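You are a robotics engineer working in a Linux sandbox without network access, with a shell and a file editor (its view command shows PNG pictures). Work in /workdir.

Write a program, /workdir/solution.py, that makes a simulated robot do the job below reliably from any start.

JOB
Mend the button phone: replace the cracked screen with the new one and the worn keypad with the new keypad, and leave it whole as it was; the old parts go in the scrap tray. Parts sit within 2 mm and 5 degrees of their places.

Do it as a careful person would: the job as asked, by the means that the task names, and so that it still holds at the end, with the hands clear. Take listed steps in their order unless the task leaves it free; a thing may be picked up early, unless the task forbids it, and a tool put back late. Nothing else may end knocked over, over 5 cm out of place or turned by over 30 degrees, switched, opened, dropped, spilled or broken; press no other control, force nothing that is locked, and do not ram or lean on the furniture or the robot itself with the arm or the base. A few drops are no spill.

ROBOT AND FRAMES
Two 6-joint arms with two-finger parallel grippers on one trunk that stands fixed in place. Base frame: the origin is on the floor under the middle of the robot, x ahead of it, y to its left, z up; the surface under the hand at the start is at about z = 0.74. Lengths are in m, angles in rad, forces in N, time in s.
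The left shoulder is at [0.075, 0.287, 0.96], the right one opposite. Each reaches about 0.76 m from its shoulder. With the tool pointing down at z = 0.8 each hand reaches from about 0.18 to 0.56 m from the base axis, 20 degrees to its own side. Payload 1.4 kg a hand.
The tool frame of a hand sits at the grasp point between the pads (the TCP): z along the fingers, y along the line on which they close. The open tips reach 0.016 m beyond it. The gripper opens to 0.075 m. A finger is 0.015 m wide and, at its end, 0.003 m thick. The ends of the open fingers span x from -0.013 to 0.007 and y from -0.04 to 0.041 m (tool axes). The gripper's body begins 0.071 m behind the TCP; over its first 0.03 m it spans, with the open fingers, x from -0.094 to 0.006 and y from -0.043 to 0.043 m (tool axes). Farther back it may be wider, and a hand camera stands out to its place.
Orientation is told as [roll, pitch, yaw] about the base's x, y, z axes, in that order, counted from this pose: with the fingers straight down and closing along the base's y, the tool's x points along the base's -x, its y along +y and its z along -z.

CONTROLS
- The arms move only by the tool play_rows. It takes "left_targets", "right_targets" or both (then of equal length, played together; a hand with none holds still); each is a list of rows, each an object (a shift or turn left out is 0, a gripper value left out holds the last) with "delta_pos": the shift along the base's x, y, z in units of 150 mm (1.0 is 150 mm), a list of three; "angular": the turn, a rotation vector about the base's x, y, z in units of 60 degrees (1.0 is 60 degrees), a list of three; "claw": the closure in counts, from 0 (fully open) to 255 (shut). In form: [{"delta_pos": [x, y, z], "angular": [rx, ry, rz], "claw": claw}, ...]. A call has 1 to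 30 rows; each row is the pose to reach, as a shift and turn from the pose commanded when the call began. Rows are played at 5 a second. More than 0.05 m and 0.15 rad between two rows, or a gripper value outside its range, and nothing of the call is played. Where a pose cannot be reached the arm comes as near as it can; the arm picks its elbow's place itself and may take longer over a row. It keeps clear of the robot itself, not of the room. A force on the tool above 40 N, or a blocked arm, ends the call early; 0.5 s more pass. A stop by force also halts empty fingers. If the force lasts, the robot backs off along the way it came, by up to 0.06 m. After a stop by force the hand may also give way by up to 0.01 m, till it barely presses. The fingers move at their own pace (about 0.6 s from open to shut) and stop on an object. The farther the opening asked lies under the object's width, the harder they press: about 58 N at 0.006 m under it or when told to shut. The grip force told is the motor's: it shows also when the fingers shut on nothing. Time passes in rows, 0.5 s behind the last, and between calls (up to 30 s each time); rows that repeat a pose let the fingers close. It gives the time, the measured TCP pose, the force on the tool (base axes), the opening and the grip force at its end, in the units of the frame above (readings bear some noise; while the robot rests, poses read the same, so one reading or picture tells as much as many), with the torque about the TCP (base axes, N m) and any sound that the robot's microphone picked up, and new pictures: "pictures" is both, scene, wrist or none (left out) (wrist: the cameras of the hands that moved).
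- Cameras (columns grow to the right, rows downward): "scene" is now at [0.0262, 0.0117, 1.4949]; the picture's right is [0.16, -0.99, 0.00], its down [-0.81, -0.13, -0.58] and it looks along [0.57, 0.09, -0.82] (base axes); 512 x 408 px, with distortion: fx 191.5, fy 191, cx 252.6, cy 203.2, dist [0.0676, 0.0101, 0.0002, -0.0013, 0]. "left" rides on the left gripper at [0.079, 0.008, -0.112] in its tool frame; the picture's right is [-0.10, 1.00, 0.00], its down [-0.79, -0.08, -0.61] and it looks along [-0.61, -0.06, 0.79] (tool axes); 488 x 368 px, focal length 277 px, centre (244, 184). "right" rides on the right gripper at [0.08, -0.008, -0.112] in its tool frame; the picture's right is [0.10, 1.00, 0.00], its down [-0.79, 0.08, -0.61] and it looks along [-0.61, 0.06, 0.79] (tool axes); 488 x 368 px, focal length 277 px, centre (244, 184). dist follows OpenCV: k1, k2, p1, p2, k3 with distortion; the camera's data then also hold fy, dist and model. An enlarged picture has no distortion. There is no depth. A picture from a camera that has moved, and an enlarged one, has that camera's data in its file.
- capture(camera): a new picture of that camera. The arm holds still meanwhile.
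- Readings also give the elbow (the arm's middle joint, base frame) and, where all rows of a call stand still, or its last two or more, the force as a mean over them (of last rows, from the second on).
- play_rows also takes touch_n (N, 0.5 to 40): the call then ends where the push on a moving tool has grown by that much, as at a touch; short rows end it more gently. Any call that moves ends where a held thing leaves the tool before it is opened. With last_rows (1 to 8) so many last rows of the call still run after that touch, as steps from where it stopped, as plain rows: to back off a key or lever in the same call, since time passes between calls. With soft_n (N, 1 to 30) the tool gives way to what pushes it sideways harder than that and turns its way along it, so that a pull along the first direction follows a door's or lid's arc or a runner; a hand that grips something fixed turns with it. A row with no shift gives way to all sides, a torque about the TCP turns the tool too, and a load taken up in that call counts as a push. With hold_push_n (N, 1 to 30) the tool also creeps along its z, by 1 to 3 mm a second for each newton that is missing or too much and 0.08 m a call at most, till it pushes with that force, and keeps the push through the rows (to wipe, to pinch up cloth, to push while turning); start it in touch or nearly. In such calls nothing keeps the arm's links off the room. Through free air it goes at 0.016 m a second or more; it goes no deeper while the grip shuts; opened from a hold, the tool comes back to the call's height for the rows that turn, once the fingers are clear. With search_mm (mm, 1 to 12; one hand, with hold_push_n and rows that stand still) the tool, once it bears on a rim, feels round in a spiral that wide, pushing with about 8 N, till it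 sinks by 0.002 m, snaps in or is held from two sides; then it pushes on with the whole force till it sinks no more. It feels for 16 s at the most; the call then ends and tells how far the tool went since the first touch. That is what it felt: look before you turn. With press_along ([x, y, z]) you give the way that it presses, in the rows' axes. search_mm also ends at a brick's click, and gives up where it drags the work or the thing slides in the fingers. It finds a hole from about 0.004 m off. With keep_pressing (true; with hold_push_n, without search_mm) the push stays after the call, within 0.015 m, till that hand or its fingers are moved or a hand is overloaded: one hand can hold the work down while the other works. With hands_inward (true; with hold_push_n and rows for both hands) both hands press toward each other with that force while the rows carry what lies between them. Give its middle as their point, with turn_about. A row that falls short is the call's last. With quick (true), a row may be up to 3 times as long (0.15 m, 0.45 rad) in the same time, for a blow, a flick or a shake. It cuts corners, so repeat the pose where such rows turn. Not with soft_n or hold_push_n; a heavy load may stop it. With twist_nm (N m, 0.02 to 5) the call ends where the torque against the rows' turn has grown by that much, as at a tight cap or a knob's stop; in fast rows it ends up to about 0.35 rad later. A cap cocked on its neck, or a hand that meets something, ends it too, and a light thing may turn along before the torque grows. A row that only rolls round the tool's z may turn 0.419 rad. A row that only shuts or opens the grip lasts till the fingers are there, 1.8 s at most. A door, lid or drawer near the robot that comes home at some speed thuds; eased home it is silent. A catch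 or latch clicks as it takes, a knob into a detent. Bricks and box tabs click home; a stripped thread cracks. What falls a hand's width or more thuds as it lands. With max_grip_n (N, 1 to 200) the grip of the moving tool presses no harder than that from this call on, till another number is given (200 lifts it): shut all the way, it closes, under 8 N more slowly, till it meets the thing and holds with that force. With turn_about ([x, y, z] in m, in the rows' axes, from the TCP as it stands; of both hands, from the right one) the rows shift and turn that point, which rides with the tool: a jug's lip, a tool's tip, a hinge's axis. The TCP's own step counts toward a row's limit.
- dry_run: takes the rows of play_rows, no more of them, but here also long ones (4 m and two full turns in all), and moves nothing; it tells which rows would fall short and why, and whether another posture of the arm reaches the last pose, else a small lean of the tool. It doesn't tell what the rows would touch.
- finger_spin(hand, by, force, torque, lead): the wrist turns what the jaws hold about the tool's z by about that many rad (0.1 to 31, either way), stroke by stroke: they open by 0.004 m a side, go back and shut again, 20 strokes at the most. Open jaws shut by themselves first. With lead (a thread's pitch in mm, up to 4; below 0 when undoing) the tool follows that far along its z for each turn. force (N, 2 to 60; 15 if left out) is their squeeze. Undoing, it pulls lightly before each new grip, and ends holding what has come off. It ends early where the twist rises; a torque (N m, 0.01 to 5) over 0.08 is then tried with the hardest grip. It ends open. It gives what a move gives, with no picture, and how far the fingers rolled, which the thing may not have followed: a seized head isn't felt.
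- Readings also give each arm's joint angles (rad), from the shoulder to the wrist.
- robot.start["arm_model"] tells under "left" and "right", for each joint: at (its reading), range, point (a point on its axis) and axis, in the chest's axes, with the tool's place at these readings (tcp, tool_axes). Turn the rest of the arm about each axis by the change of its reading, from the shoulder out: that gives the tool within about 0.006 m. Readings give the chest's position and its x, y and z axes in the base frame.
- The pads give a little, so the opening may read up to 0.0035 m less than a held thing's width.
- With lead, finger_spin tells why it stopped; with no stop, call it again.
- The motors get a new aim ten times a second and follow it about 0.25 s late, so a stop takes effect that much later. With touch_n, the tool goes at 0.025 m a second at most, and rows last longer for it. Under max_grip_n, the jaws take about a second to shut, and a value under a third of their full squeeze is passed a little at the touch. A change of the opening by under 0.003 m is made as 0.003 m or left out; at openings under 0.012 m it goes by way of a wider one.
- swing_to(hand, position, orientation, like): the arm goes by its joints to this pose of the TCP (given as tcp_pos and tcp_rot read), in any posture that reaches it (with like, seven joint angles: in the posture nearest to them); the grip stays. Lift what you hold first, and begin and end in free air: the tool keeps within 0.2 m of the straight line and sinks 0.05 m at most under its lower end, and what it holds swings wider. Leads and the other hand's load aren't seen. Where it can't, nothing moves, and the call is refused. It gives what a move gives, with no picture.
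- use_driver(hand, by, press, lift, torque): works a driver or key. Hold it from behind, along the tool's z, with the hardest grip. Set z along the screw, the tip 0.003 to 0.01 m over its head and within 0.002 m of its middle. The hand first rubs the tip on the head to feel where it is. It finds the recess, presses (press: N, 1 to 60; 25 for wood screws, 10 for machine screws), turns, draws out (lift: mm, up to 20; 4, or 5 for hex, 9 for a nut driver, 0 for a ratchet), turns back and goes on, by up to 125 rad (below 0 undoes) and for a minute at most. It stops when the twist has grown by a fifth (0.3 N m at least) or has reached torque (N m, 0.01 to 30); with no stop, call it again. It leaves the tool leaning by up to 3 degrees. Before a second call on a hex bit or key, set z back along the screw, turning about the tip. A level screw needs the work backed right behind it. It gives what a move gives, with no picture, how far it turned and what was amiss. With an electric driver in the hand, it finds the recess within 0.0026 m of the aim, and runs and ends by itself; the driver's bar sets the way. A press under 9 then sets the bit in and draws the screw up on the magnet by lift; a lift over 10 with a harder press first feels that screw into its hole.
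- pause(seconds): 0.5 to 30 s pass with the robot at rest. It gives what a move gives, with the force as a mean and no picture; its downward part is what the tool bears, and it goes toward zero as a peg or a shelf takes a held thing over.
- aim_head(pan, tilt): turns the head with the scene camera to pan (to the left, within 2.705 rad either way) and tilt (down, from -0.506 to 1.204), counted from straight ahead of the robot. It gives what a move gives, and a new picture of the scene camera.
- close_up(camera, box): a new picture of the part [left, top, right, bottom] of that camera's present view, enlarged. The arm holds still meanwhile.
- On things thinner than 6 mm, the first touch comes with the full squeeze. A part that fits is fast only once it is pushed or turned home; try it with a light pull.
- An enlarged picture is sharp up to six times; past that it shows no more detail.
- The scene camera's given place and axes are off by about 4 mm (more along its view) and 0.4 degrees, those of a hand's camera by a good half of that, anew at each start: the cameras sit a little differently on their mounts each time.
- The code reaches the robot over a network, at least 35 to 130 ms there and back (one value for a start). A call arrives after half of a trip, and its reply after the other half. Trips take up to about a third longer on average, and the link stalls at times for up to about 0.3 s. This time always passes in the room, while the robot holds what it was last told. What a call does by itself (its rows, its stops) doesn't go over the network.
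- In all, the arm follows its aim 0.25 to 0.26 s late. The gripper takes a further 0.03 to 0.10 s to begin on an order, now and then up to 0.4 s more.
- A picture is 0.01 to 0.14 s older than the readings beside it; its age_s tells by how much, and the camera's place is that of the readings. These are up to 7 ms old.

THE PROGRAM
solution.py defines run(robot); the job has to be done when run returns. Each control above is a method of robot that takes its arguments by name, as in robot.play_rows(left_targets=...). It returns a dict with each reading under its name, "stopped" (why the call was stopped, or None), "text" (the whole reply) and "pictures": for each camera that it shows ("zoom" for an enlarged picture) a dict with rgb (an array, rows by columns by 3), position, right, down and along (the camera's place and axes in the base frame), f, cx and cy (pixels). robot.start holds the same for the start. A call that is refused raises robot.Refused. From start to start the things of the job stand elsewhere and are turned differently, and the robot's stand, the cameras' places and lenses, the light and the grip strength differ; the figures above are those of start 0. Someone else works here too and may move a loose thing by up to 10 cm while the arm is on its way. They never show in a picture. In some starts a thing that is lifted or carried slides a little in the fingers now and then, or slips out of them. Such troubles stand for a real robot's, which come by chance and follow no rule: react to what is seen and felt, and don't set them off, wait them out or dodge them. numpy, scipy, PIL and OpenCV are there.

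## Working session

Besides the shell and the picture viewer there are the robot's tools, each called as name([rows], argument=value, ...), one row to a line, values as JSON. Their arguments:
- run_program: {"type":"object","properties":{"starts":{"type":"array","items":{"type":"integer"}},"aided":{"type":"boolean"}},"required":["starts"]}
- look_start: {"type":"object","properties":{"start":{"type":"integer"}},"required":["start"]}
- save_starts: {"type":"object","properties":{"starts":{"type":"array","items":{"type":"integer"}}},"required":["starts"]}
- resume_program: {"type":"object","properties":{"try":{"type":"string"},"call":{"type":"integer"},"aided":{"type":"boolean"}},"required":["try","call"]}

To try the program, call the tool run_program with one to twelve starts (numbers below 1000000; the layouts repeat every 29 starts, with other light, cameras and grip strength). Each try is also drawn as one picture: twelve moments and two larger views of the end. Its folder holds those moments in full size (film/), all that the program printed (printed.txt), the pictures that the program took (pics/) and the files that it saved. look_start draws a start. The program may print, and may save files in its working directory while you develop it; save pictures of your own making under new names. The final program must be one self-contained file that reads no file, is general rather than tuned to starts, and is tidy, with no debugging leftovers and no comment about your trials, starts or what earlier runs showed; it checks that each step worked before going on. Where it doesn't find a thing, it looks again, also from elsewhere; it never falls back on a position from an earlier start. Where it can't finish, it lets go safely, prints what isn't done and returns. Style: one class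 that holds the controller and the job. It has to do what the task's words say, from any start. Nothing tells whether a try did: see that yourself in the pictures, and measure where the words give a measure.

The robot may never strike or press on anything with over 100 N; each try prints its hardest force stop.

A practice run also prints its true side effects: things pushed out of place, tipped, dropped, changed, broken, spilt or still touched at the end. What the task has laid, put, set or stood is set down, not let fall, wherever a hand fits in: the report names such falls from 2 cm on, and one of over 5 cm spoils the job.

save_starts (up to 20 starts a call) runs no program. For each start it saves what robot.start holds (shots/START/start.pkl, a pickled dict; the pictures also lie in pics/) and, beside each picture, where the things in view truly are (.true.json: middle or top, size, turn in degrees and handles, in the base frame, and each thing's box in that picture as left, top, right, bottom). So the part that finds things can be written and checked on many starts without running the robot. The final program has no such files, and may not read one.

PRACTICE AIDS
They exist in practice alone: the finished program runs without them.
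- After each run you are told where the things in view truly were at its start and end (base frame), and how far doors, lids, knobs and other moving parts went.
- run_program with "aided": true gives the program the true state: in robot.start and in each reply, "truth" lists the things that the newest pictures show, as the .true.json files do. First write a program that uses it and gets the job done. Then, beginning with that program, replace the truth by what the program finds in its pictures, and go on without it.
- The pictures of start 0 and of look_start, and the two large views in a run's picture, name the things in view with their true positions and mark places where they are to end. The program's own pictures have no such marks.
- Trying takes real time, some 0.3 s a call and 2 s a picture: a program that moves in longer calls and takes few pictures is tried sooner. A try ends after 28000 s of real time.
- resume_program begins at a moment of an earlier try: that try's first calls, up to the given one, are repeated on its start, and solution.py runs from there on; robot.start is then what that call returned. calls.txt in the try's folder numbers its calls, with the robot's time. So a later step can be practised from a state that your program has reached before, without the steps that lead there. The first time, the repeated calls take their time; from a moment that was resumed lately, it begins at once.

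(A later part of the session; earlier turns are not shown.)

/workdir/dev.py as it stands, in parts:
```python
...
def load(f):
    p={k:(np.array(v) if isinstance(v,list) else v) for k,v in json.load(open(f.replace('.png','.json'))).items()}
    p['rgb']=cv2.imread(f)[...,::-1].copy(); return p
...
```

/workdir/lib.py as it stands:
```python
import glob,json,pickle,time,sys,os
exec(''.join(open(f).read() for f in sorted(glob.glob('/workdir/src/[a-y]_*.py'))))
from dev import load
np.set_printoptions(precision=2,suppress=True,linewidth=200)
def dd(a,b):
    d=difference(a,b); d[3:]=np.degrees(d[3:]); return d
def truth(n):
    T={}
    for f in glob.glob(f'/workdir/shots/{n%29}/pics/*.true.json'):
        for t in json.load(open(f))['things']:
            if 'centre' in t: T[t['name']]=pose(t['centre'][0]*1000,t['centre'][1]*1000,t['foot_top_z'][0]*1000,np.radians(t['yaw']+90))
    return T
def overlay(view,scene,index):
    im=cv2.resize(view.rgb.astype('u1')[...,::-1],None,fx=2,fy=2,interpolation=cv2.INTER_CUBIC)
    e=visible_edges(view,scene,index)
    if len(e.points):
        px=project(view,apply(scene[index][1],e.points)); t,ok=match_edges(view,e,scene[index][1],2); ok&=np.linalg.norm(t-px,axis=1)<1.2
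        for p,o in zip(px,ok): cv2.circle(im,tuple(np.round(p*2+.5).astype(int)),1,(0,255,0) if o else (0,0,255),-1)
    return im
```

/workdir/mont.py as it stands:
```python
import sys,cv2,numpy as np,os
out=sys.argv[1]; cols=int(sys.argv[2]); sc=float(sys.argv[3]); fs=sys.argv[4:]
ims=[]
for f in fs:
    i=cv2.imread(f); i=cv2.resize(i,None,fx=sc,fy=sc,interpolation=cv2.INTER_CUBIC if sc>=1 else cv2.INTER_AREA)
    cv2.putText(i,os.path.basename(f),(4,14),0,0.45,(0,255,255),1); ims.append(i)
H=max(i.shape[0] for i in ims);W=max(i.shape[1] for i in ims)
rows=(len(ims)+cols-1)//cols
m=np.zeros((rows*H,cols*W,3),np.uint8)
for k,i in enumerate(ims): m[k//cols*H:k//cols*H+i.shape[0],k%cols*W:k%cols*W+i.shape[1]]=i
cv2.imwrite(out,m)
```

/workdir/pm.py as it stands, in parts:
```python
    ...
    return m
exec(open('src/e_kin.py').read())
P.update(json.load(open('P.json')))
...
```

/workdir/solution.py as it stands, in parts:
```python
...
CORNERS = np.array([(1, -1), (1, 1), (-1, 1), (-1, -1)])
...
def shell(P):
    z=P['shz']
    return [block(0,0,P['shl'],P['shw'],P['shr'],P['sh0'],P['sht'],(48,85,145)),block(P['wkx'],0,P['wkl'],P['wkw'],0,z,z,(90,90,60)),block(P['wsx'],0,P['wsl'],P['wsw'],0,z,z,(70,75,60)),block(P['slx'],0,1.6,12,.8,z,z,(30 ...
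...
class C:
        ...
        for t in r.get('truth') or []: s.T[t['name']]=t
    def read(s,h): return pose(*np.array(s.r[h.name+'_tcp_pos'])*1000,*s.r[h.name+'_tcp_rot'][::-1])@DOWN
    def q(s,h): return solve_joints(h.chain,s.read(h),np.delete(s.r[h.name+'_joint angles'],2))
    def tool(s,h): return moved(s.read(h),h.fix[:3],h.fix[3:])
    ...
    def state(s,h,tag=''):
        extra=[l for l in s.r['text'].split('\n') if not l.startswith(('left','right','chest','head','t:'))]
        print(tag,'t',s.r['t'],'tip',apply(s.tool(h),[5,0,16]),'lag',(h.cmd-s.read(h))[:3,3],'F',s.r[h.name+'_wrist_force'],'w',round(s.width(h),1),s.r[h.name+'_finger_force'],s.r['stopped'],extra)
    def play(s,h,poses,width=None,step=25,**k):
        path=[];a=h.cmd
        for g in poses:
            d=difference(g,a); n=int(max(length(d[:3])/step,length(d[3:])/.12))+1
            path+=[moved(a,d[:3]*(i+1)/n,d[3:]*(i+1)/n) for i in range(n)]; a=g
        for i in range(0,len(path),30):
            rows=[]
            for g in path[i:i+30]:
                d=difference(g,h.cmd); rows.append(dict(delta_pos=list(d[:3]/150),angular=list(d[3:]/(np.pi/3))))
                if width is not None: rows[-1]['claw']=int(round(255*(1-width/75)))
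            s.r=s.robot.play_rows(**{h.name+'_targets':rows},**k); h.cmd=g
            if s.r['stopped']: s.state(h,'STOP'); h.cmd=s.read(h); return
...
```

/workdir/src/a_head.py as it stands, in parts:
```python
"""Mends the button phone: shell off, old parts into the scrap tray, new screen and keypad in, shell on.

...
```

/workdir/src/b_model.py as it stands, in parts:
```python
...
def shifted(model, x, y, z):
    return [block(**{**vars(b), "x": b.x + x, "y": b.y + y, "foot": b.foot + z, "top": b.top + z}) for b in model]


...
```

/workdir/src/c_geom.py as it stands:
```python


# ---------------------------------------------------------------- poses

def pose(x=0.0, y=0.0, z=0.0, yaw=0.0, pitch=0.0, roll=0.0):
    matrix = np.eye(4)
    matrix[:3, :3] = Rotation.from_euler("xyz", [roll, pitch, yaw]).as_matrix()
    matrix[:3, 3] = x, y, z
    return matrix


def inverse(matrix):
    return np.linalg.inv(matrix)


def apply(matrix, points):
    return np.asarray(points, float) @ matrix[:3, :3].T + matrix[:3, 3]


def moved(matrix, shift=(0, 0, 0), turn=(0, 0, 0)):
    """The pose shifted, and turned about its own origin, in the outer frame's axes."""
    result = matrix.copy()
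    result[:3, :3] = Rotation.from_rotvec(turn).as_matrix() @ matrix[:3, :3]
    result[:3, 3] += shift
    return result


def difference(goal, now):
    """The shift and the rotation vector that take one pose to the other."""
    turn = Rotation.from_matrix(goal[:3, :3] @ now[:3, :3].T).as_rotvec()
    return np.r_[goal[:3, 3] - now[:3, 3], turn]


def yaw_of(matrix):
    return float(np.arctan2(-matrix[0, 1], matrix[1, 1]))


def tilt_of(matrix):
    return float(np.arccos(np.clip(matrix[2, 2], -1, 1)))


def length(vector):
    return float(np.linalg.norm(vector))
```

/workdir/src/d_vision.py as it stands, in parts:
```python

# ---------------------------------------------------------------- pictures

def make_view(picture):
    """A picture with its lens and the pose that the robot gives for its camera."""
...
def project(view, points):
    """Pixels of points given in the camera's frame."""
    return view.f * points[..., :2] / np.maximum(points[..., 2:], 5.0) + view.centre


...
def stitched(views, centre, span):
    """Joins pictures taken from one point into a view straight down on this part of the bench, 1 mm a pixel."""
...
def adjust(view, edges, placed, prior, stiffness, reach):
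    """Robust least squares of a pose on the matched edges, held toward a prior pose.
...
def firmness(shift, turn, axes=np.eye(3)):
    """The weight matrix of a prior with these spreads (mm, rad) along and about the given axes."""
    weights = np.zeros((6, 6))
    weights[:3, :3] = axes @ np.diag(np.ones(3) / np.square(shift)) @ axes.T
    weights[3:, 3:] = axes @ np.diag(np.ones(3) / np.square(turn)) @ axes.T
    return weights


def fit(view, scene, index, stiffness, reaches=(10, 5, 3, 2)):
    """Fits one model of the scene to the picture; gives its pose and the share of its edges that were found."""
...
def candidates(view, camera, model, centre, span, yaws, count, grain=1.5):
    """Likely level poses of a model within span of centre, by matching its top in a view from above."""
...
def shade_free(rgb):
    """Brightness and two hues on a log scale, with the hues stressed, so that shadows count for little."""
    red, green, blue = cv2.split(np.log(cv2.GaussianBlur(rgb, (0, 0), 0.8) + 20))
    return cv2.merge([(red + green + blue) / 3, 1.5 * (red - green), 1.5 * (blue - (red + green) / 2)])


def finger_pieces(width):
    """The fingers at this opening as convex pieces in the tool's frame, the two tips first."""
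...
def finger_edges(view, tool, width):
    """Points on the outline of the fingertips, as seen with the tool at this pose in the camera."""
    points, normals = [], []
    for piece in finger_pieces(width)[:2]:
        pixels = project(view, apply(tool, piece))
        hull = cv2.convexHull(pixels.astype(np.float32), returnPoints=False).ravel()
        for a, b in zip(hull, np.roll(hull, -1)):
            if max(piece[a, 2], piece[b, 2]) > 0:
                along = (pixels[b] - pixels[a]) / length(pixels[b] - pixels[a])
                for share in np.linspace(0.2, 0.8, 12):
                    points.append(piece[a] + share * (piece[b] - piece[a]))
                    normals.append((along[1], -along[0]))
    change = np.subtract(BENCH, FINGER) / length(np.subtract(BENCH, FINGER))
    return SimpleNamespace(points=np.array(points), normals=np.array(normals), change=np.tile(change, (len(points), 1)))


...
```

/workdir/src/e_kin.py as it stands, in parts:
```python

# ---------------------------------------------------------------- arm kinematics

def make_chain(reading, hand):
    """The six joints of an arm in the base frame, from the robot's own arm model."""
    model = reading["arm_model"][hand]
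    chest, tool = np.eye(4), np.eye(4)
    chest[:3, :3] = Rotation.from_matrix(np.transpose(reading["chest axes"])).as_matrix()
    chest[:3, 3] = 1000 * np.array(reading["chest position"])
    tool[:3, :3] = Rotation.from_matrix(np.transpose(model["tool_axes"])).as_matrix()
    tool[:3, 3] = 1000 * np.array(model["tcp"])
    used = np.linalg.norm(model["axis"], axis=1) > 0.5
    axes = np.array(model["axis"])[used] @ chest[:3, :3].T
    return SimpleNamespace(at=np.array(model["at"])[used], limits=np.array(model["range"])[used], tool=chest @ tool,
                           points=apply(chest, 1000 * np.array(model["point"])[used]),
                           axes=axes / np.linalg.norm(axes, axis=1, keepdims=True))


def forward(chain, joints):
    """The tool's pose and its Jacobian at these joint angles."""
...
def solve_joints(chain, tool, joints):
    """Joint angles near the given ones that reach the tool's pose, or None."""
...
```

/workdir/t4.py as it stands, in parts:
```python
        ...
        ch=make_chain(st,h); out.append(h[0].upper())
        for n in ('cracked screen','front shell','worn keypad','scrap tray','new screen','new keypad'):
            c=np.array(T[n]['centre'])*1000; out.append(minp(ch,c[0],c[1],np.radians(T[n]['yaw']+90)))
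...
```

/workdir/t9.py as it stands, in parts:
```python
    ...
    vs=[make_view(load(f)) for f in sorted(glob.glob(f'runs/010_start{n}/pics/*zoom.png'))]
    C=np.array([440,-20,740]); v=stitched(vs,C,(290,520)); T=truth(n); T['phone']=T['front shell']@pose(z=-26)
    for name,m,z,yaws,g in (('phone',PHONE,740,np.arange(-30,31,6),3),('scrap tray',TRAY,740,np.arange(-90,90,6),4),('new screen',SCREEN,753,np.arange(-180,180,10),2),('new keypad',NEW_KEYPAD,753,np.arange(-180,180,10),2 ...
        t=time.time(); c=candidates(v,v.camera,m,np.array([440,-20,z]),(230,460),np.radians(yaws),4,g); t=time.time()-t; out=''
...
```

```bash
cd /workdir && python3 - <<'E'
s=open('src/e_kin.py').read()
s=s.replace('''# ---------------------------------------------------------------- arm kinematics
''','''# ---------------------------------------------------------------- arm kinematics

DOWN = np.diag([-1.0, 1, -1, 1])
TIPS = pose(z=16.5)
TIP_CORNER = 6.2
JOINT_STIFFNESS = np.array([80, 80, 80, 10, 10, 10]) * 1000.0
JOINT_LAG = np.array([2.5, 10, 3, 1, 2.5, 2.5]) / 1000

''').replace("tool=chest @ tool,\n                           points=","\n                           tool=chest @ tool @ TIPS, points=").replace("[used], \n","[used],\n")
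s+='''

def grip_pose(lean, height):
    """A hand that leans forward over the middle of a part, with its lowest point at this height."""
    return pose(10 * abs(lean) - 7, 0, height + 11.5 * max(-lean, 0), pitch=-lean) @ DOWN @ pose(-TIP_CORNER)
'''
open('src/e_kin.py','w').write(s)
s=open('src/d_vision.py').read()
s=s.replace("if max(piece[a, 2], piece[b, 2]) > 0:","if max(piece[a, 2], piece[b, 2]) == piece[:, 2].max():")
open('src/d_vision.py','w').write(s)
s=open('src/c_geom.py').read()
s=s.replace('''def length(vector):''','''def levelled(matrix):
    return pose(*matrix[:3, 3], yaw_of(matrix))


def length(vector):''')
open('src/c_geom.py','w').write(s)
E
cat > src/f_job.py <<'E'


# ---------------------------------------------------------------- the job

TABLE = 740.0
AREA_CENTRE, AREA_SPAN = np.array([440.0, -20.0, TABLE]), (250, 470)
TRAVEL_HEIGHT = TABLE + 46
SCREEN_SEAT, KEYPAD_SEAT, SHELL_SEAT = pose(26, 0, BOARD), pose(-26, 0, BOARD), pose(0, 0, BOARD)


def make_thing(name, model, rest=0.0, seat=None, squeeze=20):
    """Something on the bench. It lies rest mm above the bench when loose; a part has a seat in the phone."""
    return SimpleNamespace(name=name, model=model, rest=rest, seat=seat, squeeze=squeeze,
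                           long=model[0].long, wide=model[0].wide, pose=None, fitted=False)


class PhoneMender:
    """Controls the two arms by their cameras and does the job. A step that fails raises RuntimeError."""

    def __init__(self, robot):
        self.robot, self.reading, self.heard = robot, robot.start, ""
        self.hands = [self.make_hand("left", 1), self.make_hand("right", -1)]
        self.phone = make_thing("phone", HOLDER)
        self.tray = make_thing("scrap tray", TRAY)
        self.old_screen = make_thing("cracked screen", SCREEN, seat=SCREEN_SEAT)
        self.old_keypad = make_thing("worn keypad", WORN_KEYPAD, seat=KEYPAD_SEAT)
        self.screen = make_thing("new screen", SCREEN, 13, SCREEN_SEAT)
        self.keypad = make_thing("new keypad", NEW_KEYPAD, 13, KEYPAD_SEAT)
        self.shell = make_thing("front shell", SHELL, seat=SHELL_SEAT, squeeze=40)
        self.parts = [self.old_screen, self.screen, self.old_keypad, self.keypad, self.shell]
        self.old_screen.fitted = self.old_keypad.fitted = self.shell.fitted = True

    def make_hand(self, name, side):
        """The state of an arm: fix corrects its readings, mount is its pose in its camera, held that of its load."""
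        hand = SimpleNamespace(name=name, chain=make_chain(self.reading, name), fix=np.zeros(6), load=None, held=None,
                               lens=make_view(self.reading["pictures"][name]), parked=False, calibrated=False,
                               home=pose(270, 400 * side, TABLE + 220, 0.3 * side) @ DOWN)
        hand.command = self.read(hand)
        hand.mount = inverse(hand.lens.camera) @ hand.command
        return hand

    # ------------------------------------------------------------ readings

    def read(self, hand):
        position, angles = self.reading[hand.name + "_tcp_pos"], self.reading[hand.name + "_tcp_rot"]
        return pose(*np.multiply(position, 1000), *angles[::-1]) @ DOWN @ TIPS

    def tool(self, hand):
        return moved(self.read(hand), hand.fix[:3], hand.fix[3:])

    def width(self, hand):
        return 1000 * self.reading[hand.name + "_width"]

    def push(self, hand):
        return self.reading[hand.name + "_wrist_force"][2]

    def joints_for(self, hand, tool):
        joints = solve_joints(hand.chain, tool, np.delete(self.reading[hand.name + "_joint angles"], 2))
        if joints is None:
            raise RuntimeError(f"the {hand.name} hand cannot reach there")
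        return joints

    # ------------------------------------------------------------ motion

    def swing(self, hand, tool):
        tcp = tool @ inverse(TIPS) @ DOWN
        self.reading = self.robot.swing_to(hand=hand.name, position=(tcp[:3, 3] / 1000).tolist(),
                                           orientation=Rotation.from_matrix(tcp[:3, :3]).as_euler("xyz").tolist())
        hand.command = tool

    def play(self, hand, commands, width=None, step=25, **options):
        """Commands these poses one after the other, in rows of at most step mm."""
        path = []
        for start, end in zip([hand.command] + commands, commands):
            path += straight_path(start, end, step)
        for first in range(0, len(path), 30):
            rows = []
            for command in path[first:first + 30]:
                change = difference(command @ inverse(TIPS), hand.command @ inverse(TIPS))
                rows.append({"delta_pos": (change[:3] / 150).tolist(), "angular": (change[3:] * 3 / np.pi).tolist()})
                if width is not None:
                    rows[-1]["claw"] = round(255 * (1 - min(width, 75) / 75))
            self.reading = self.robot.play_rows(**{hand.name + "_targets": rows}, **options)
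            hand.command, hand.parked = command, False
            self.heard += "".join(line for line in self.reading["text"].splitlines() if line.startswith("heard"))
            stopped = self.reading["stopped"]
            if stopped:
                self.swing(hand, self.read(hand))
                raise RuntimeError(f"the {hand.name} hand was stopped: {stopped}")

    def move(self, hand, *goals, **options):
        """Takes the hand along straight lines; each joint's command leads by what friction holds it back."""
        stops = [self.read(hand)] + [moved(goal, -hand.fix[:3], -hand.fix[3:]) for goal in goals]
        joints, commands = self.joints_for(hand, stops[0]), []
        for start, end in zip(stops, stops[1:]):
            for tool in straight_path(start, end, 18):
                joints, before = self.joints_for(hand, tool), joints
                commands.append(forward(hand.chain, joints + JOINT_LAG * np.tanh((joints - before) / 0.002))[0])
        self.play(hand, commands + commands[-1:], **options)

    def nudge(self, hand, goal):
        """A small correction by elbow and wrist alone, while friction holds the base and the shoulder."""
        joints = self.joints_for(hand, self.read(hand))
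        lag = np.clip(self.joints_for(hand, hand.command) - joints, -0.025, 0.025)[2:]
        weights = np.array([1, 1, 1, 30, 30, 30])
        step = np.linalg.lstsq(weights[:, None] * forward(hand.chain, joints)[1][:, 2:],
                               weights * difference(goal, self.tool(hand)), rcond=None)[0]
        lead = np.sign(step) * np.maximum(np.sign(step) * lag, 0.8 * JOINT_LAG[2:])
        joints[2:] += 0.7 * step + np.where(np.abs(step) > 0.001, lead, lag)
        self.play(hand, [forward(hand.chain, joints)[0]] * 2, step=2)

    def is_at(self, hand, goal, across, height):
        miss = difference(goal, self.tool(hand))
        return length(miss[:2]) < across and abs(miss[2]) < height

    def settle(self, hand, goal, across, height):
        for _ in range(8):
            if not self.is_at(hand, goal, across, height):
                self.nudge(hand, goal)

    def press(self, hand, force, **options):
        """Loads the soft joints so that the hand, which is in touch, pushes straight down with this force."""
        joints = self.joints_for(hand, self.read(hand))
        joints = joints - force * forward(hand.chain, joints)[1][2] / JOINT_STIFFNESS
        self.play(hand, [forward(hand.chain, joints)[0]] * 2, step=8, **options)

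    def rise(self, hand, height=TRAVEL_HEIGHT):
        tool = self.tool(hand)
        if tool[2, 3] < height - 4:
            self.move(hand, moved(tool, (0, 0, 4)), moved(tool, (0, 0, height - tool[2, 3])))

    def park(self, hand):
        if not hand.parked:
            self.rise(hand, TABLE + 110)
            self.swing(hand, hand.home)
            hand.parked = True

    def travel(self, hand, goal, **options):
        """Takes the hand to a goal above everything on the bench, with the other hand out of the way."""
        for other in self.hands:
            if other is not hand:
                self.park(other)
        self.rise(hand)
        above = moved(goal, (0, 0, max(TRAVEL_HEIGHT - goal[2, 3], 0)))
        self.move(hand, above, goal, **options)

    def reaches(self, hand, tool):
        """Whether the hand reaches this pose, and the air above it, with room left in every joint."""
        for height in (0, 110 + TABLE - tool[2, 3]):
            joints = solve_joints(hand.chain, moved(tool, (0, 0, height)), hand.chain.at)
            if joints is None or np.any(np.abs(joints - hand.chain.limits.T) < (0.15, 0.15, 0.55, 0.1, 0.15, 0.15)):
                return False
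        return True

    # ------------------------------------------------------------ seeing

    def model_of(self, thing):
        fitted = [part for part in self.parts if part.fitted and thing is self.phone]
        return sum((shifted(part.model, *part.seat[:3, 3]) for part in fitted), thing.model)

    def scene(self, view, thing):
        """The thing and what may hide it, as the camera sees them, and the thing's place in that list."""
        near = [other for other in [self.phone] + self.parts if other is not thing and not other.fitted
                and other.pose is not None and length((other.pose - thing.pose)[:2, 3]) < 75]
        things = sorted(near + [thing], key=lambda other: other.pose[2, 3])
        return [(self.model_of(other), inverse(view.camera) @ other.pose) for other in things], things.index(thing)

    def zoom(self, camera, lens, points):
        """An enlarged picture of these points, which are given in the camera's frame."""
        size, pixels = np.array(lens.rgb.shape[1::-1]), project(lens, points)
        low, high = pixels.min(axis=0).clip(0, size), pixels.max(axis=0).clip(0, size)
        extent = np.floor(size * max(*(high - low) / size, 0.17))
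        corner = np.floor(np.clip((low + high - extent) / 2, 0, size - extent))
        reply = self.robot.close_up(camera=camera, box=np.r_[corner, corner + extent].astype(int).tolist())
        return make_view(reply["pictures"]["zoom"])

    def look(self, hand, thing, margin):
        """A picture from the hand's camera of a thing and margin mm round it."""
        camera = self.tool(hand) @ inverse(hand.mount)
        if hand.load:
            hand.load.pose = self.tool(hand) @ hand.held
        corners = np.c_[CORNERS * (thing.long / 2 + margin, thing.wide / 2 + margin), np.zeros(4)]
        view = self.zoom(hand.name, hand.lens, apply(inverse(camera) @ thing.pose, corners))
        view.camera, view.fingers = camera, [apply(hand.mount, piece) for piece in finger_pieces(self.width(hand))]
        return view

    def overview(self):
        """The whole working area from the head, with both arms out of the way."""
        for hand in self.hands:
            self.park(hand)
        way = AREA_CENTRE - make_view(self.robot.start["pictures"]["scene"]).camera[:3, 3]
        self.reading = self.robot.aim_head(pan=0.0, tilt=float(np.arctan2(-way[2], way[0])))
        lens = make_view(self.reading["pictures"]["scene"])
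        halves = [np.c_[(CORNERS + (0, side)) * AREA_SPAN / (1, 2), np.zeros(4)] + AREA_CENTRE for side in (-1, 1)]
        views = [self.zoom("scene", lens, apply(inverse(lens.camera), half)) for half in halves]
        return stitched(views, AREA_CENTRE, np.add(AREA_SPAN, 50))

    def spot(self, view, thing, centre, span, yaws):
        """Looks for a thing that lies about level within span of centre; notes its pose if it is there."""
        model, best = self.model_of(thing), 1.25
        stiffness = firmness((4, 4, 4 if view.fingers else 1), (0.02, 0.02, 0.1), view.camera[:3, :3].T)
        for guess, likeness in candidates(view, view.camera, model, centre, span, yaws, 3, 1 + thing.long / 60):
            placed, score = fit(view, [(model, inverse(view.camera) @ guess)], 0, stiffness, (8, 5, 3, 2))
            if likeness + score > best:
                thing.pose, best = levelled(view.camera @ placed), likeness + score
        return best > 1.25

    def search(self, *things):
        """Finds things anywhere in the working area."""
        view = self.overview()
        for thing in things:
            yaws = np.radians(np.arange(-180, 180, 10 if thing.long < 100 else 6))
            if not self.spot(view, thing, AREA_CENTRE + (0, 0, thing.rest), AREA_SPAN, yaws):
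                raise RuntimeError(f"the {thing.name} was not found")
        return view

    def sight(self, view, thing, shift, turn):
        """The pose of a thing in a picture, where it is known within about shift and turn."""
        placed, score = track(view, *self.scene(view, thing), shift, turn, 0.72)
        if score < 0.5:
            raise RuntimeError(f"the {thing.name} is not where it was")
        return view.camera @ placed

    def register(self, hand, view, shift=2.0, turn=0.015):
        """Corrects the hand's pose by the phone, which stands fixed."""
        correction = self.phone.pose @ inverse(self.sight(view, self.phone, shift, turn))
        view.camera = correction @ view.camera
        hand.fix = difference(view.camera @ hand.mount, self.read(hand))
        if hand.load:
            hand.load.pose = self.tool(hand) @ hand.held

    def measure_load(self, hand, view):
        hand.load.pose = self.sight(view, hand.load, 2.0, 0.03)
        hand.held = inverse(self.tool(hand)) @ hand.load.pose

    def calibrate(self, hand):
        """Finds how the camera sits on the hand from the fingertips, and where the hand is from the phone."""
        goals = (self.phone.pose @ pose(-30) @ grip_pose(lean, 80) for lean in np.arange(0.15, 1, 0.05))
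        self.travel(hand, next(goal for goal in goals if self.reaches(hand, goal)), width=75)
        view, mount = self.look(hand, self.phone, 5), hand.mount
        for reach in (20, 12, 6, 3, 2):
            edges = finger_edges(view, mount, self.width(hand))
            mount, agree = adjust(view, edges, mount, hand.mount, firmness(2.5, 0.005), reach)
        hand.mount = mount
        view.camera = self.tool(hand) @ inverse(mount)
        view.fingers = [apply(mount, piece) for piece in finger_pieces(self.width(hand))]
        self.register(hand, view, 10, 0.05)
        hand.calibrated = True

    def free_spot(self, view):
        """A pose on bare bench for the shell, on the robot's side of the phone."""
        hues = shade_free(view.rgb)[..., 1:]
        taken = np.linalg.norm(hues - np.median(hues, axis=(0, 1)), axis=-1) > 0.22
        taken = cv2.morphologyEx(taken.astype(np.uint8), cv2.MORPH_OPEN, np.ones((3, 3)))
        rows, columns = np.nonzero(cv2.dilate(taken, np.ones((120, 160))) == 0)
        if not len(rows):
            raise RuntimeError("there is no room on the bench")
        spots = (np.c_[columns, rows] - view.centre) * (1, -1) + view.camera[:2, 3]
        wish = apply(self.phone.pose, (-140, 80, 0))[:2]
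        return pose(*spots[np.linalg.norm(spots - wish, axis=1).argmin()], TABLE, yaw_of(self.phone.pose))

    # ------------------------------------------------------------ handling parts

    def choose_grip(self, part, target):
        """The hand and the least lean that reach both the part and its target, a function of the hand."""
        for lean in np.arange(0.18, 0.7, 0.05):
            for hand in sorted(self.hands, key=lambda h: length(h.chain.points[0] - part.pose[:3, 3])):
                if all(self.reaches(hand, place @ grip_pose(lean, 0)) for place in (part.pose, target(hand))):
                    return hand, lean
        raise RuntimeError(f"the {part.name} is out of reach")

    def approach(self, part, target):
        """Brings a hand over a part, wherever that lies by now."""
        for _ in range(4):
            hand, lean = self.choose_grip(part, target)
            if not hand.calibrated:
                self.calibrate(hand)
            self.travel(hand, part.pose @ grip_pose(lean, 25 if part.fitted else 45), width=75)
            view, yaws = self.look(hand, part, 30), yaw_of(part.pose) + np.radians(np.arange(-12, 13, 4))
            if part.fitted:
                self.register(hand, view, 5, 0.03)
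            if part.fitted or self.spot(view, part, part.pose[:3, 3], (24, 24), yaws):
                return hand, lean
            self.search(part)
        raise RuntimeError(f"the {part.name} was not found")

    def pick(self, part, target):
        """Grips a part by its long sides and lifts it; gives the hand that holds it."""
        hand, lean = self.approach(part, target)
        low = 1.8 if part is self.shell else 1.2
        for height in (12, low):
            self.move(hand, part.pose @ grip_pose(lean, height + 1), width=part.wide + 18)
            for _ in range(4):
                self.settle(hand, part.pose @ grip_pose(lean, height), *((0.8, 0.45) if height == low else (2, 2.5)))
                view = self.look(hand, part, 20)
                if part.fitted:
                    self.register(hand, view)
                else:
                    part.pose = levelled(self.sight(view, part, 3.0, 0.02))
                if self.is_at(hand, part.pose @ grip_pose(lean, height), *((1.5, 0.6) if height == low else (4, 5))):
                    break
        self.play(hand, [hand.command] * 2, width=0, max_grip_n=part.squeeze)
        if not -3.5 < self.width(hand) - part.wide < 1.5:
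            raise RuntimeError(f"the fingers missed the {part.name}")
        snapped = part.fitted and part is self.shell
        hand.load, hand.held, part.fitted = part, inverse(self.tool(hand)) @ part.pose, False
        hand.held[1, 3] = 0
        if snapped:
            self.pull_off(hand)
        self.rise(hand, part.pose[2, 3] + 14)
        self.measure_load(hand, self.look(hand, part, 12))
        return hand

    def pull_off(self, hand):
        start = self.read(hand)[2, 3]
        for _ in range(20):
            self.play(hand, [moved(hand.command, (0, 0, 4))] * 2)
            if self.read(hand)[2, 3] > start + 5 - 0.16 * self.push(hand):
                return
        raise RuntimeError("the shell does not come off")

    def release(self, hand):
        part, hand.load = hand.load, None
        self.press(hand, 0.5)
        self.play(hand, [hand.command] * 2, width=part.wide + 18)
        self.rise(hand, self.tool(hand)[2, 3] + 18)

    def lower(self, hand):
        """Goes down until something bears the hand."""
        for _ in range(20):
            self.play(hand, [moved(hand.command, (0, 0, -4))] * 2)
            if self.push(hand) > 2 and (self.read(hand) - hand.command)[2, 3] > 7:
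                return
        raise RuntimeError("nothing was felt under the hand")

    def set_down(self, hand, place):
        part = hand.load
        self.travel(hand, place @ pose(z=7) @ inverse(hand.held))
        self.lower(hand)
        part.pose = levelled(self.tool(hand) @ hand.held)
        self.release(hand)
        part.pose = levelled(self.sight(self.look(hand, part, 20), part, 4.0, 0.04))

    def tray_spot(self, hand, along):
        """A place in the tray, turned the way that the arm reaches best."""
        x, y, z = apply(self.tray.pose, (along, 0, 4))
        return pose(x, y, z, np.arctan2(y - hand.chain.points[0, 1], x - hand.chain.points[0, 0]))

    def scrap(self, part, along):
        hand = self.pick(part, lambda hand: self.tray_spot(hand, along))
        self.travel(hand, self.tray_spot(hand, along) @ pose(z=40) @ inverse(hand.held))
        view = self.look(hand, self.tray, 0)
        self.tray.pose = levelled(self.sight(view, self.tray, 8, 0.03))
        self.set_down(hand, self.tray_spot(hand, along))

    def misfit(self, part):
        """How far a part is from its seat: across, and upward at its highest corner."""
        corners = np.c_[CORNERS * (part.long, part.wide) / 2, np.zeros(4)]
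        offsets = apply(inverse(self.phone.pose @ part.seat) @ part.pose, corners) - corners
        return length(offsets.mean(axis=0)[:2]), offsets[:, 2].max()

    def observe(self, hand, shift=2.0, turn=0.015):
        view = self.look(hand, hand.load, 25)
        self.measure_load(hand, view)
        self.register(hand, view, shift, turn)

    def insert(self, hand):
        """Lines the load up over its seat and lowers it in; tells whether it went in."""
        part = hand.load

        def over(height):
            return self.phone.pose @ part.seat @ pose(z=height) @ inverse(hand.held)

        high, low = (11.5, 4.5) if part is self.shell else (8, 3.6)
        for _ in range(3):
            self.move(hand, over(high))
            self.observe(hand)
            if self.is_at(hand, over(high), 2, 2.5) and length(difference(over(high), self.tool(hand))[3:]) < 0.012:
                break
        self.settle(hand, over(high - 1), 0.8, 1.5)
        for _ in range(4):
            self.settle(hand, over(low), 0.35, 0.7)
            self.observe(hand)
            if self.is_at(hand, over(low), 0.55, 1.0):
                break
        for height in (1, -0.5, -1):
            self.nudge(hand, over(height))
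        self.press(hand, 4)
        self.observe(hand)
        across, up = self.misfit(part)
        return across < 1.3 and up < (4 if part is self.shell else 1.3)

    def install(self, part):
        seat = self.phone.pose @ part.seat
        hand = self.pick(part, lambda hand: seat)
        self.travel(hand, seat @ pose(z=18) @ inverse(hand.held))
        self.observe(hand, 5, 0.03)
        self.heard = ""
        if not any(self.insert(hand) for _ in range(5)):
            raise RuntimeError(f"the {part.name} does not go in")
        if part is self.shell:
            for force in (10, 16, 22, 28):
                if "click" not in self.heard:
                    self.press(hand, force)
        self.release(hand)
        view = self.look(hand, part, 25)
        self.register(hand, view)
        part.pose = self.sight(view, part, 2.0, 0.03)
        across, up = self.misfit(part)
        if across > 1.5 or up > 1.5:
            raise RuntimeError(f"the {part.name} does not sit in its place")
        part.pose, part.fitted = seat, True

    def mend(self):
        view = self.search(self.phone, self.tray, self.screen, self.keypad)
        self.phone.pose[2, 3] = TABLE
        for part in (self.old_screen, self.old_keypad, self.shell):
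            part.pose = self.phone.pose @ part.seat
        spot = self.free_spot(view)
        self.set_down(self.pick(self.shell, lambda hand: spot), spot)
        ahead = np.sign(self.tray.pose[0, 0])
        self.scrap(self.old_screen, 34 * ahead)
        self.scrap(self.old_keypad, -34 * ahead)
        for part in (self.screen, self.keypad, self.shell):
            self.install(part)
        for hand in self.hands:
            self.park(hand)


def run(robot):
    PhoneMender(robot).mend()
E
python3 - <<'E'
s=open('/workdir/src/c_geom.py').read()
s=s.replace('''def yaw_of(matrix):''','''def straight_path(start, end, step):
    """Poses from start (left out) to end, at most step mm and 0.12 rad apart."""
    change = difference(end, start)
    count = int(max(length(change[:3]) / step, length(change[3:]) / 0.12)) + 1
    return [moved(start, *np.split(change * (k + 1) / count, 2)) for k in range(count)]


def yaw_of(matrix):''')
open('/workdir/src/c_geom.py','w').write(s)
E
cat > src/z_debug.py <<'E'

# ======== debug
import pickle, traceback, inspect
np.set_printoptions(precision=1,suppress=True,linewidth=200,floatmode='fixed')
def dd(a,b):
    d=difference(a,b); d[3:]=np.degrees(d[3:]); return d
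LOG=[]; OUT=[]
def say(*a): OUT.append(' '.join(str(x) for x in a))
class Counted:
    def __init__(s,r): s._r=r; s.n=0; s.T={}
    def __getattr__(s,k):
        a=getattr(s._r,k)
        if k in('start','Refused'): return a
        def f(**kw):
            s.n+=1; r=a(**kw)
            for t in r.get('truth') or []: s.T[t['name']]=t
            extra=[l for l in r['text'].split('\n') if l.startswith('heard')]
            if extra or r.get('stopped'): say('  !!',s.n,k,r.get('stopped'),extra)
            return r
        return f
_track=track
def track(view,scene,index,*a):
    p,sc=_track(view,scene,index,*a); sc2=list(scene); sc2[index]=(scene[index][0],p); view.fits.append((sc2,index,sc,scene[index][1])); return p,sc
class Debug(PhoneMender):
    def zoom(s,*a):
        v=super().zoom(*a); v.n=s.robot.n; v.fits=[]; v.truth=dict(s.robot.T); LOG.append(v); return v
    def sight(s,view,thing,shift,turn):
        try: p=super().sight(view,thing,shift,turn)
        except RuntimeError: say('  sight FAIL',view.n,thing.name,'%.2f'%view.fits[-1][2]); raise
        say('  sight',view.n,thing.name,'%.2f'%view.fits[-1][2],dd(p,thing.pose)); return p
    def spot(s,view,thing,*a,**k):
        old=thing.pose; r=super().spot(view,thing,*a,**k); say('  spot',getattr(view,'n','-'),thing.name,r,dd(thing.pose,np.eye(4) if old is None else old) if r else ''); return r
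    def settle(s,h,g,*a):
        n=s.robot.n; e=dd(s.tool(h),g); super().settle(h,g,*a); say('  settle',e,s.robot.n-n,dd(s.tool(h),g))
    def press(s,h,f,**k):
        T=s.tool(h); super().press(h,f,**k); say('  press',f,s.reading[h.name+'_wrist_force'],dd(s.tool(h),T))
    def lower(s,h):
        n=s.robot.n; super().lower(h); say('  lower',s.robot.n-n,s.reading[h.name+'_wrist_force'],'z %.1f'%(s.tool(h)@h.held)[2,3])
    def misfit(s,p):
        r=super().misfit(p); t=s.robot.T.get(p.name,{}); say(' MISFIT',s.robot.n,p.name,np.array(r),dd(inverse(s.phone.pose)@p.pose,p.seat),t.get('centre'),t.get('tilt')); return r
    def choose_grip(s,p,*a):
        r=super().choose_grip(p,*a); say('GRIP',s.robot.n,p.name,r and (r[0].name,np.round(r[1:],2).tolist())); return r
    def calibrate(s,h):
        M=h.mount; super().calibrate(h); say(' calib',h.name,dd(h.mount,M),dd(s.tool(h),s.read(h)))
    def pick(s,p,*a):
        h=super().pick(p,*a); say(' picked',s.robot.n,'w %.1f'%s.width(h),'corner',apply(inverse(h.held),[6.2,0,0]),dd(inverse(h.held)@DOWN,np.eye(4))[3:]); return h
def run(robot):
    import builtins
    global print
    def print(*a): say('PRINT',*a)
    try: Debug(Counted(robot)).mend()
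    except Exception: say('CRASH',traceback.format_exc()[-500:])
    for v in LOG: v.rgb=None
    pickle.dump(LOG,open('log.pkl','wb')); open('log.txt','w').write('\n'.join(OUT)+'\n')
    builtins.print('\n'.join(l for l in OUT if l.startswith(('CRASH','PRINT'))))
E
cat > mk.sh <<'E'
cat src/[a-y]_*.py > solution.py
if [ "$1" != final ]; then cat src/z_debug.py >> solution.py; fi
python3 -m py_compile solution.py
E
cat > ov.py <<'E'
from lib import *
# ov.py run cols scale n1 n2 ... : overlays of logged fits
def views(run):
    L=pickle.load(open(f'runs/{run}/log.pkl','rb'))
    for v in L: v.rgb=cv2.imread(f'runs/{run}/pics/{v.n:03d}_zoom.png')[...,::-1].astype(np.float32)
    return {v.n:v for v in L}
if __name__=='__main__':
    V=views(sys.argv[1]); fs=[]
    for n in sys.argv[4:]:
        v=V[int(n)]; im=cv2.resize(v.rgb.astype('u1')[...,::-1],None,fx=2,fy=2,interpolation=cv2.INTER_CUBIC); base=im.copy()
        for sc,i,s,_ in v.fits:
            o=overlay(v,sc,i); m=(o!=base).any(2); im[m]=o[m]
        cv2.imwrite(f'v/{n}.png',im); fs.append(f'v/{n}.png')
    os.system(f'python3 mont.py v/m.png {sys.argv[2]} {sys.argv[3]} '+' '.join(fs))
E
bash mk.sh
```

```text
(no output)
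```

run_program(starts=[2], aided=true)

```text
start 2: the program ran to its end; ended at 329 s after 293 calls; force stops 0; side effects: none; picture: runs/013_start2/film.png
truly, at the start (base frame, m): new screen middle [0.522, -0.204, 0.756], turned -88.0 degrees; new keypad middle [0.438, -0.206, 0.757], turned -88.0 degrees; front shell middle [0.47, -0.03, 0.77], turned -90.0 degrees; cracked screen middle [0.496, -0.03, 0.769], turned -90.0 degrees; worn keypad middle [0.444, -0.03, 0.77], turned -90.0 degrees; mend scrap top [0.475, 0.17, 0.744], turned -90.0 degrees; small parts mat middle [0.48, -0.205, 0.746], turned -88.0 degrees; scrap tray middle [0.475, 0.17, 0.752], turned -90.0 degrees; press plate middle [0.445, -0.442, 0.756], turned -90.0 degrees; thumb nut middle [0.547, -0.37, 0.747], turned 0.0 degrees
truly, at the end (base frame, m): new screen middle [0.496, -0.03, 0.769], turned -90.0 degrees; new keypad middle [0.444, -0.03, 0.77], turned -90.0 degrees; front shell middle [0.47, -0.03, 0.77], turned -90.0 degrees; cracked screen middle [0.512, 0.169, 0.747], turned -106.0 degrees; worn keypad middle [0.443, 0.169, 0.748], turned -109.0 degrees; mend scrap top [0.475, 0.17, 0.744], turned -90.0 degrees; press plate middle [0.445, -0.442, 0.756], turned -90.0 degrees; thumb nut middle [0.547, -0.425, 0.747], turned 0.0 degrees; thumb nut middle [0.547, -0.37, 0.747], turned 0.0 degrees; thumb nut middle [0.547, -0.48, 0.747], turned 0.0 degrees; small parts mat middle [0.48, -0.205, 0.746], turned -88.0 degrees; press base middle [0.445, -0.65, 0.767], turned -90.0 degrees; thumb nut middle [0.547, -0.535, 0.747], turned 0.0 degrees; scrap tray middle [0.475, 0.17, 0.752], turned -90.0 degrees
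```

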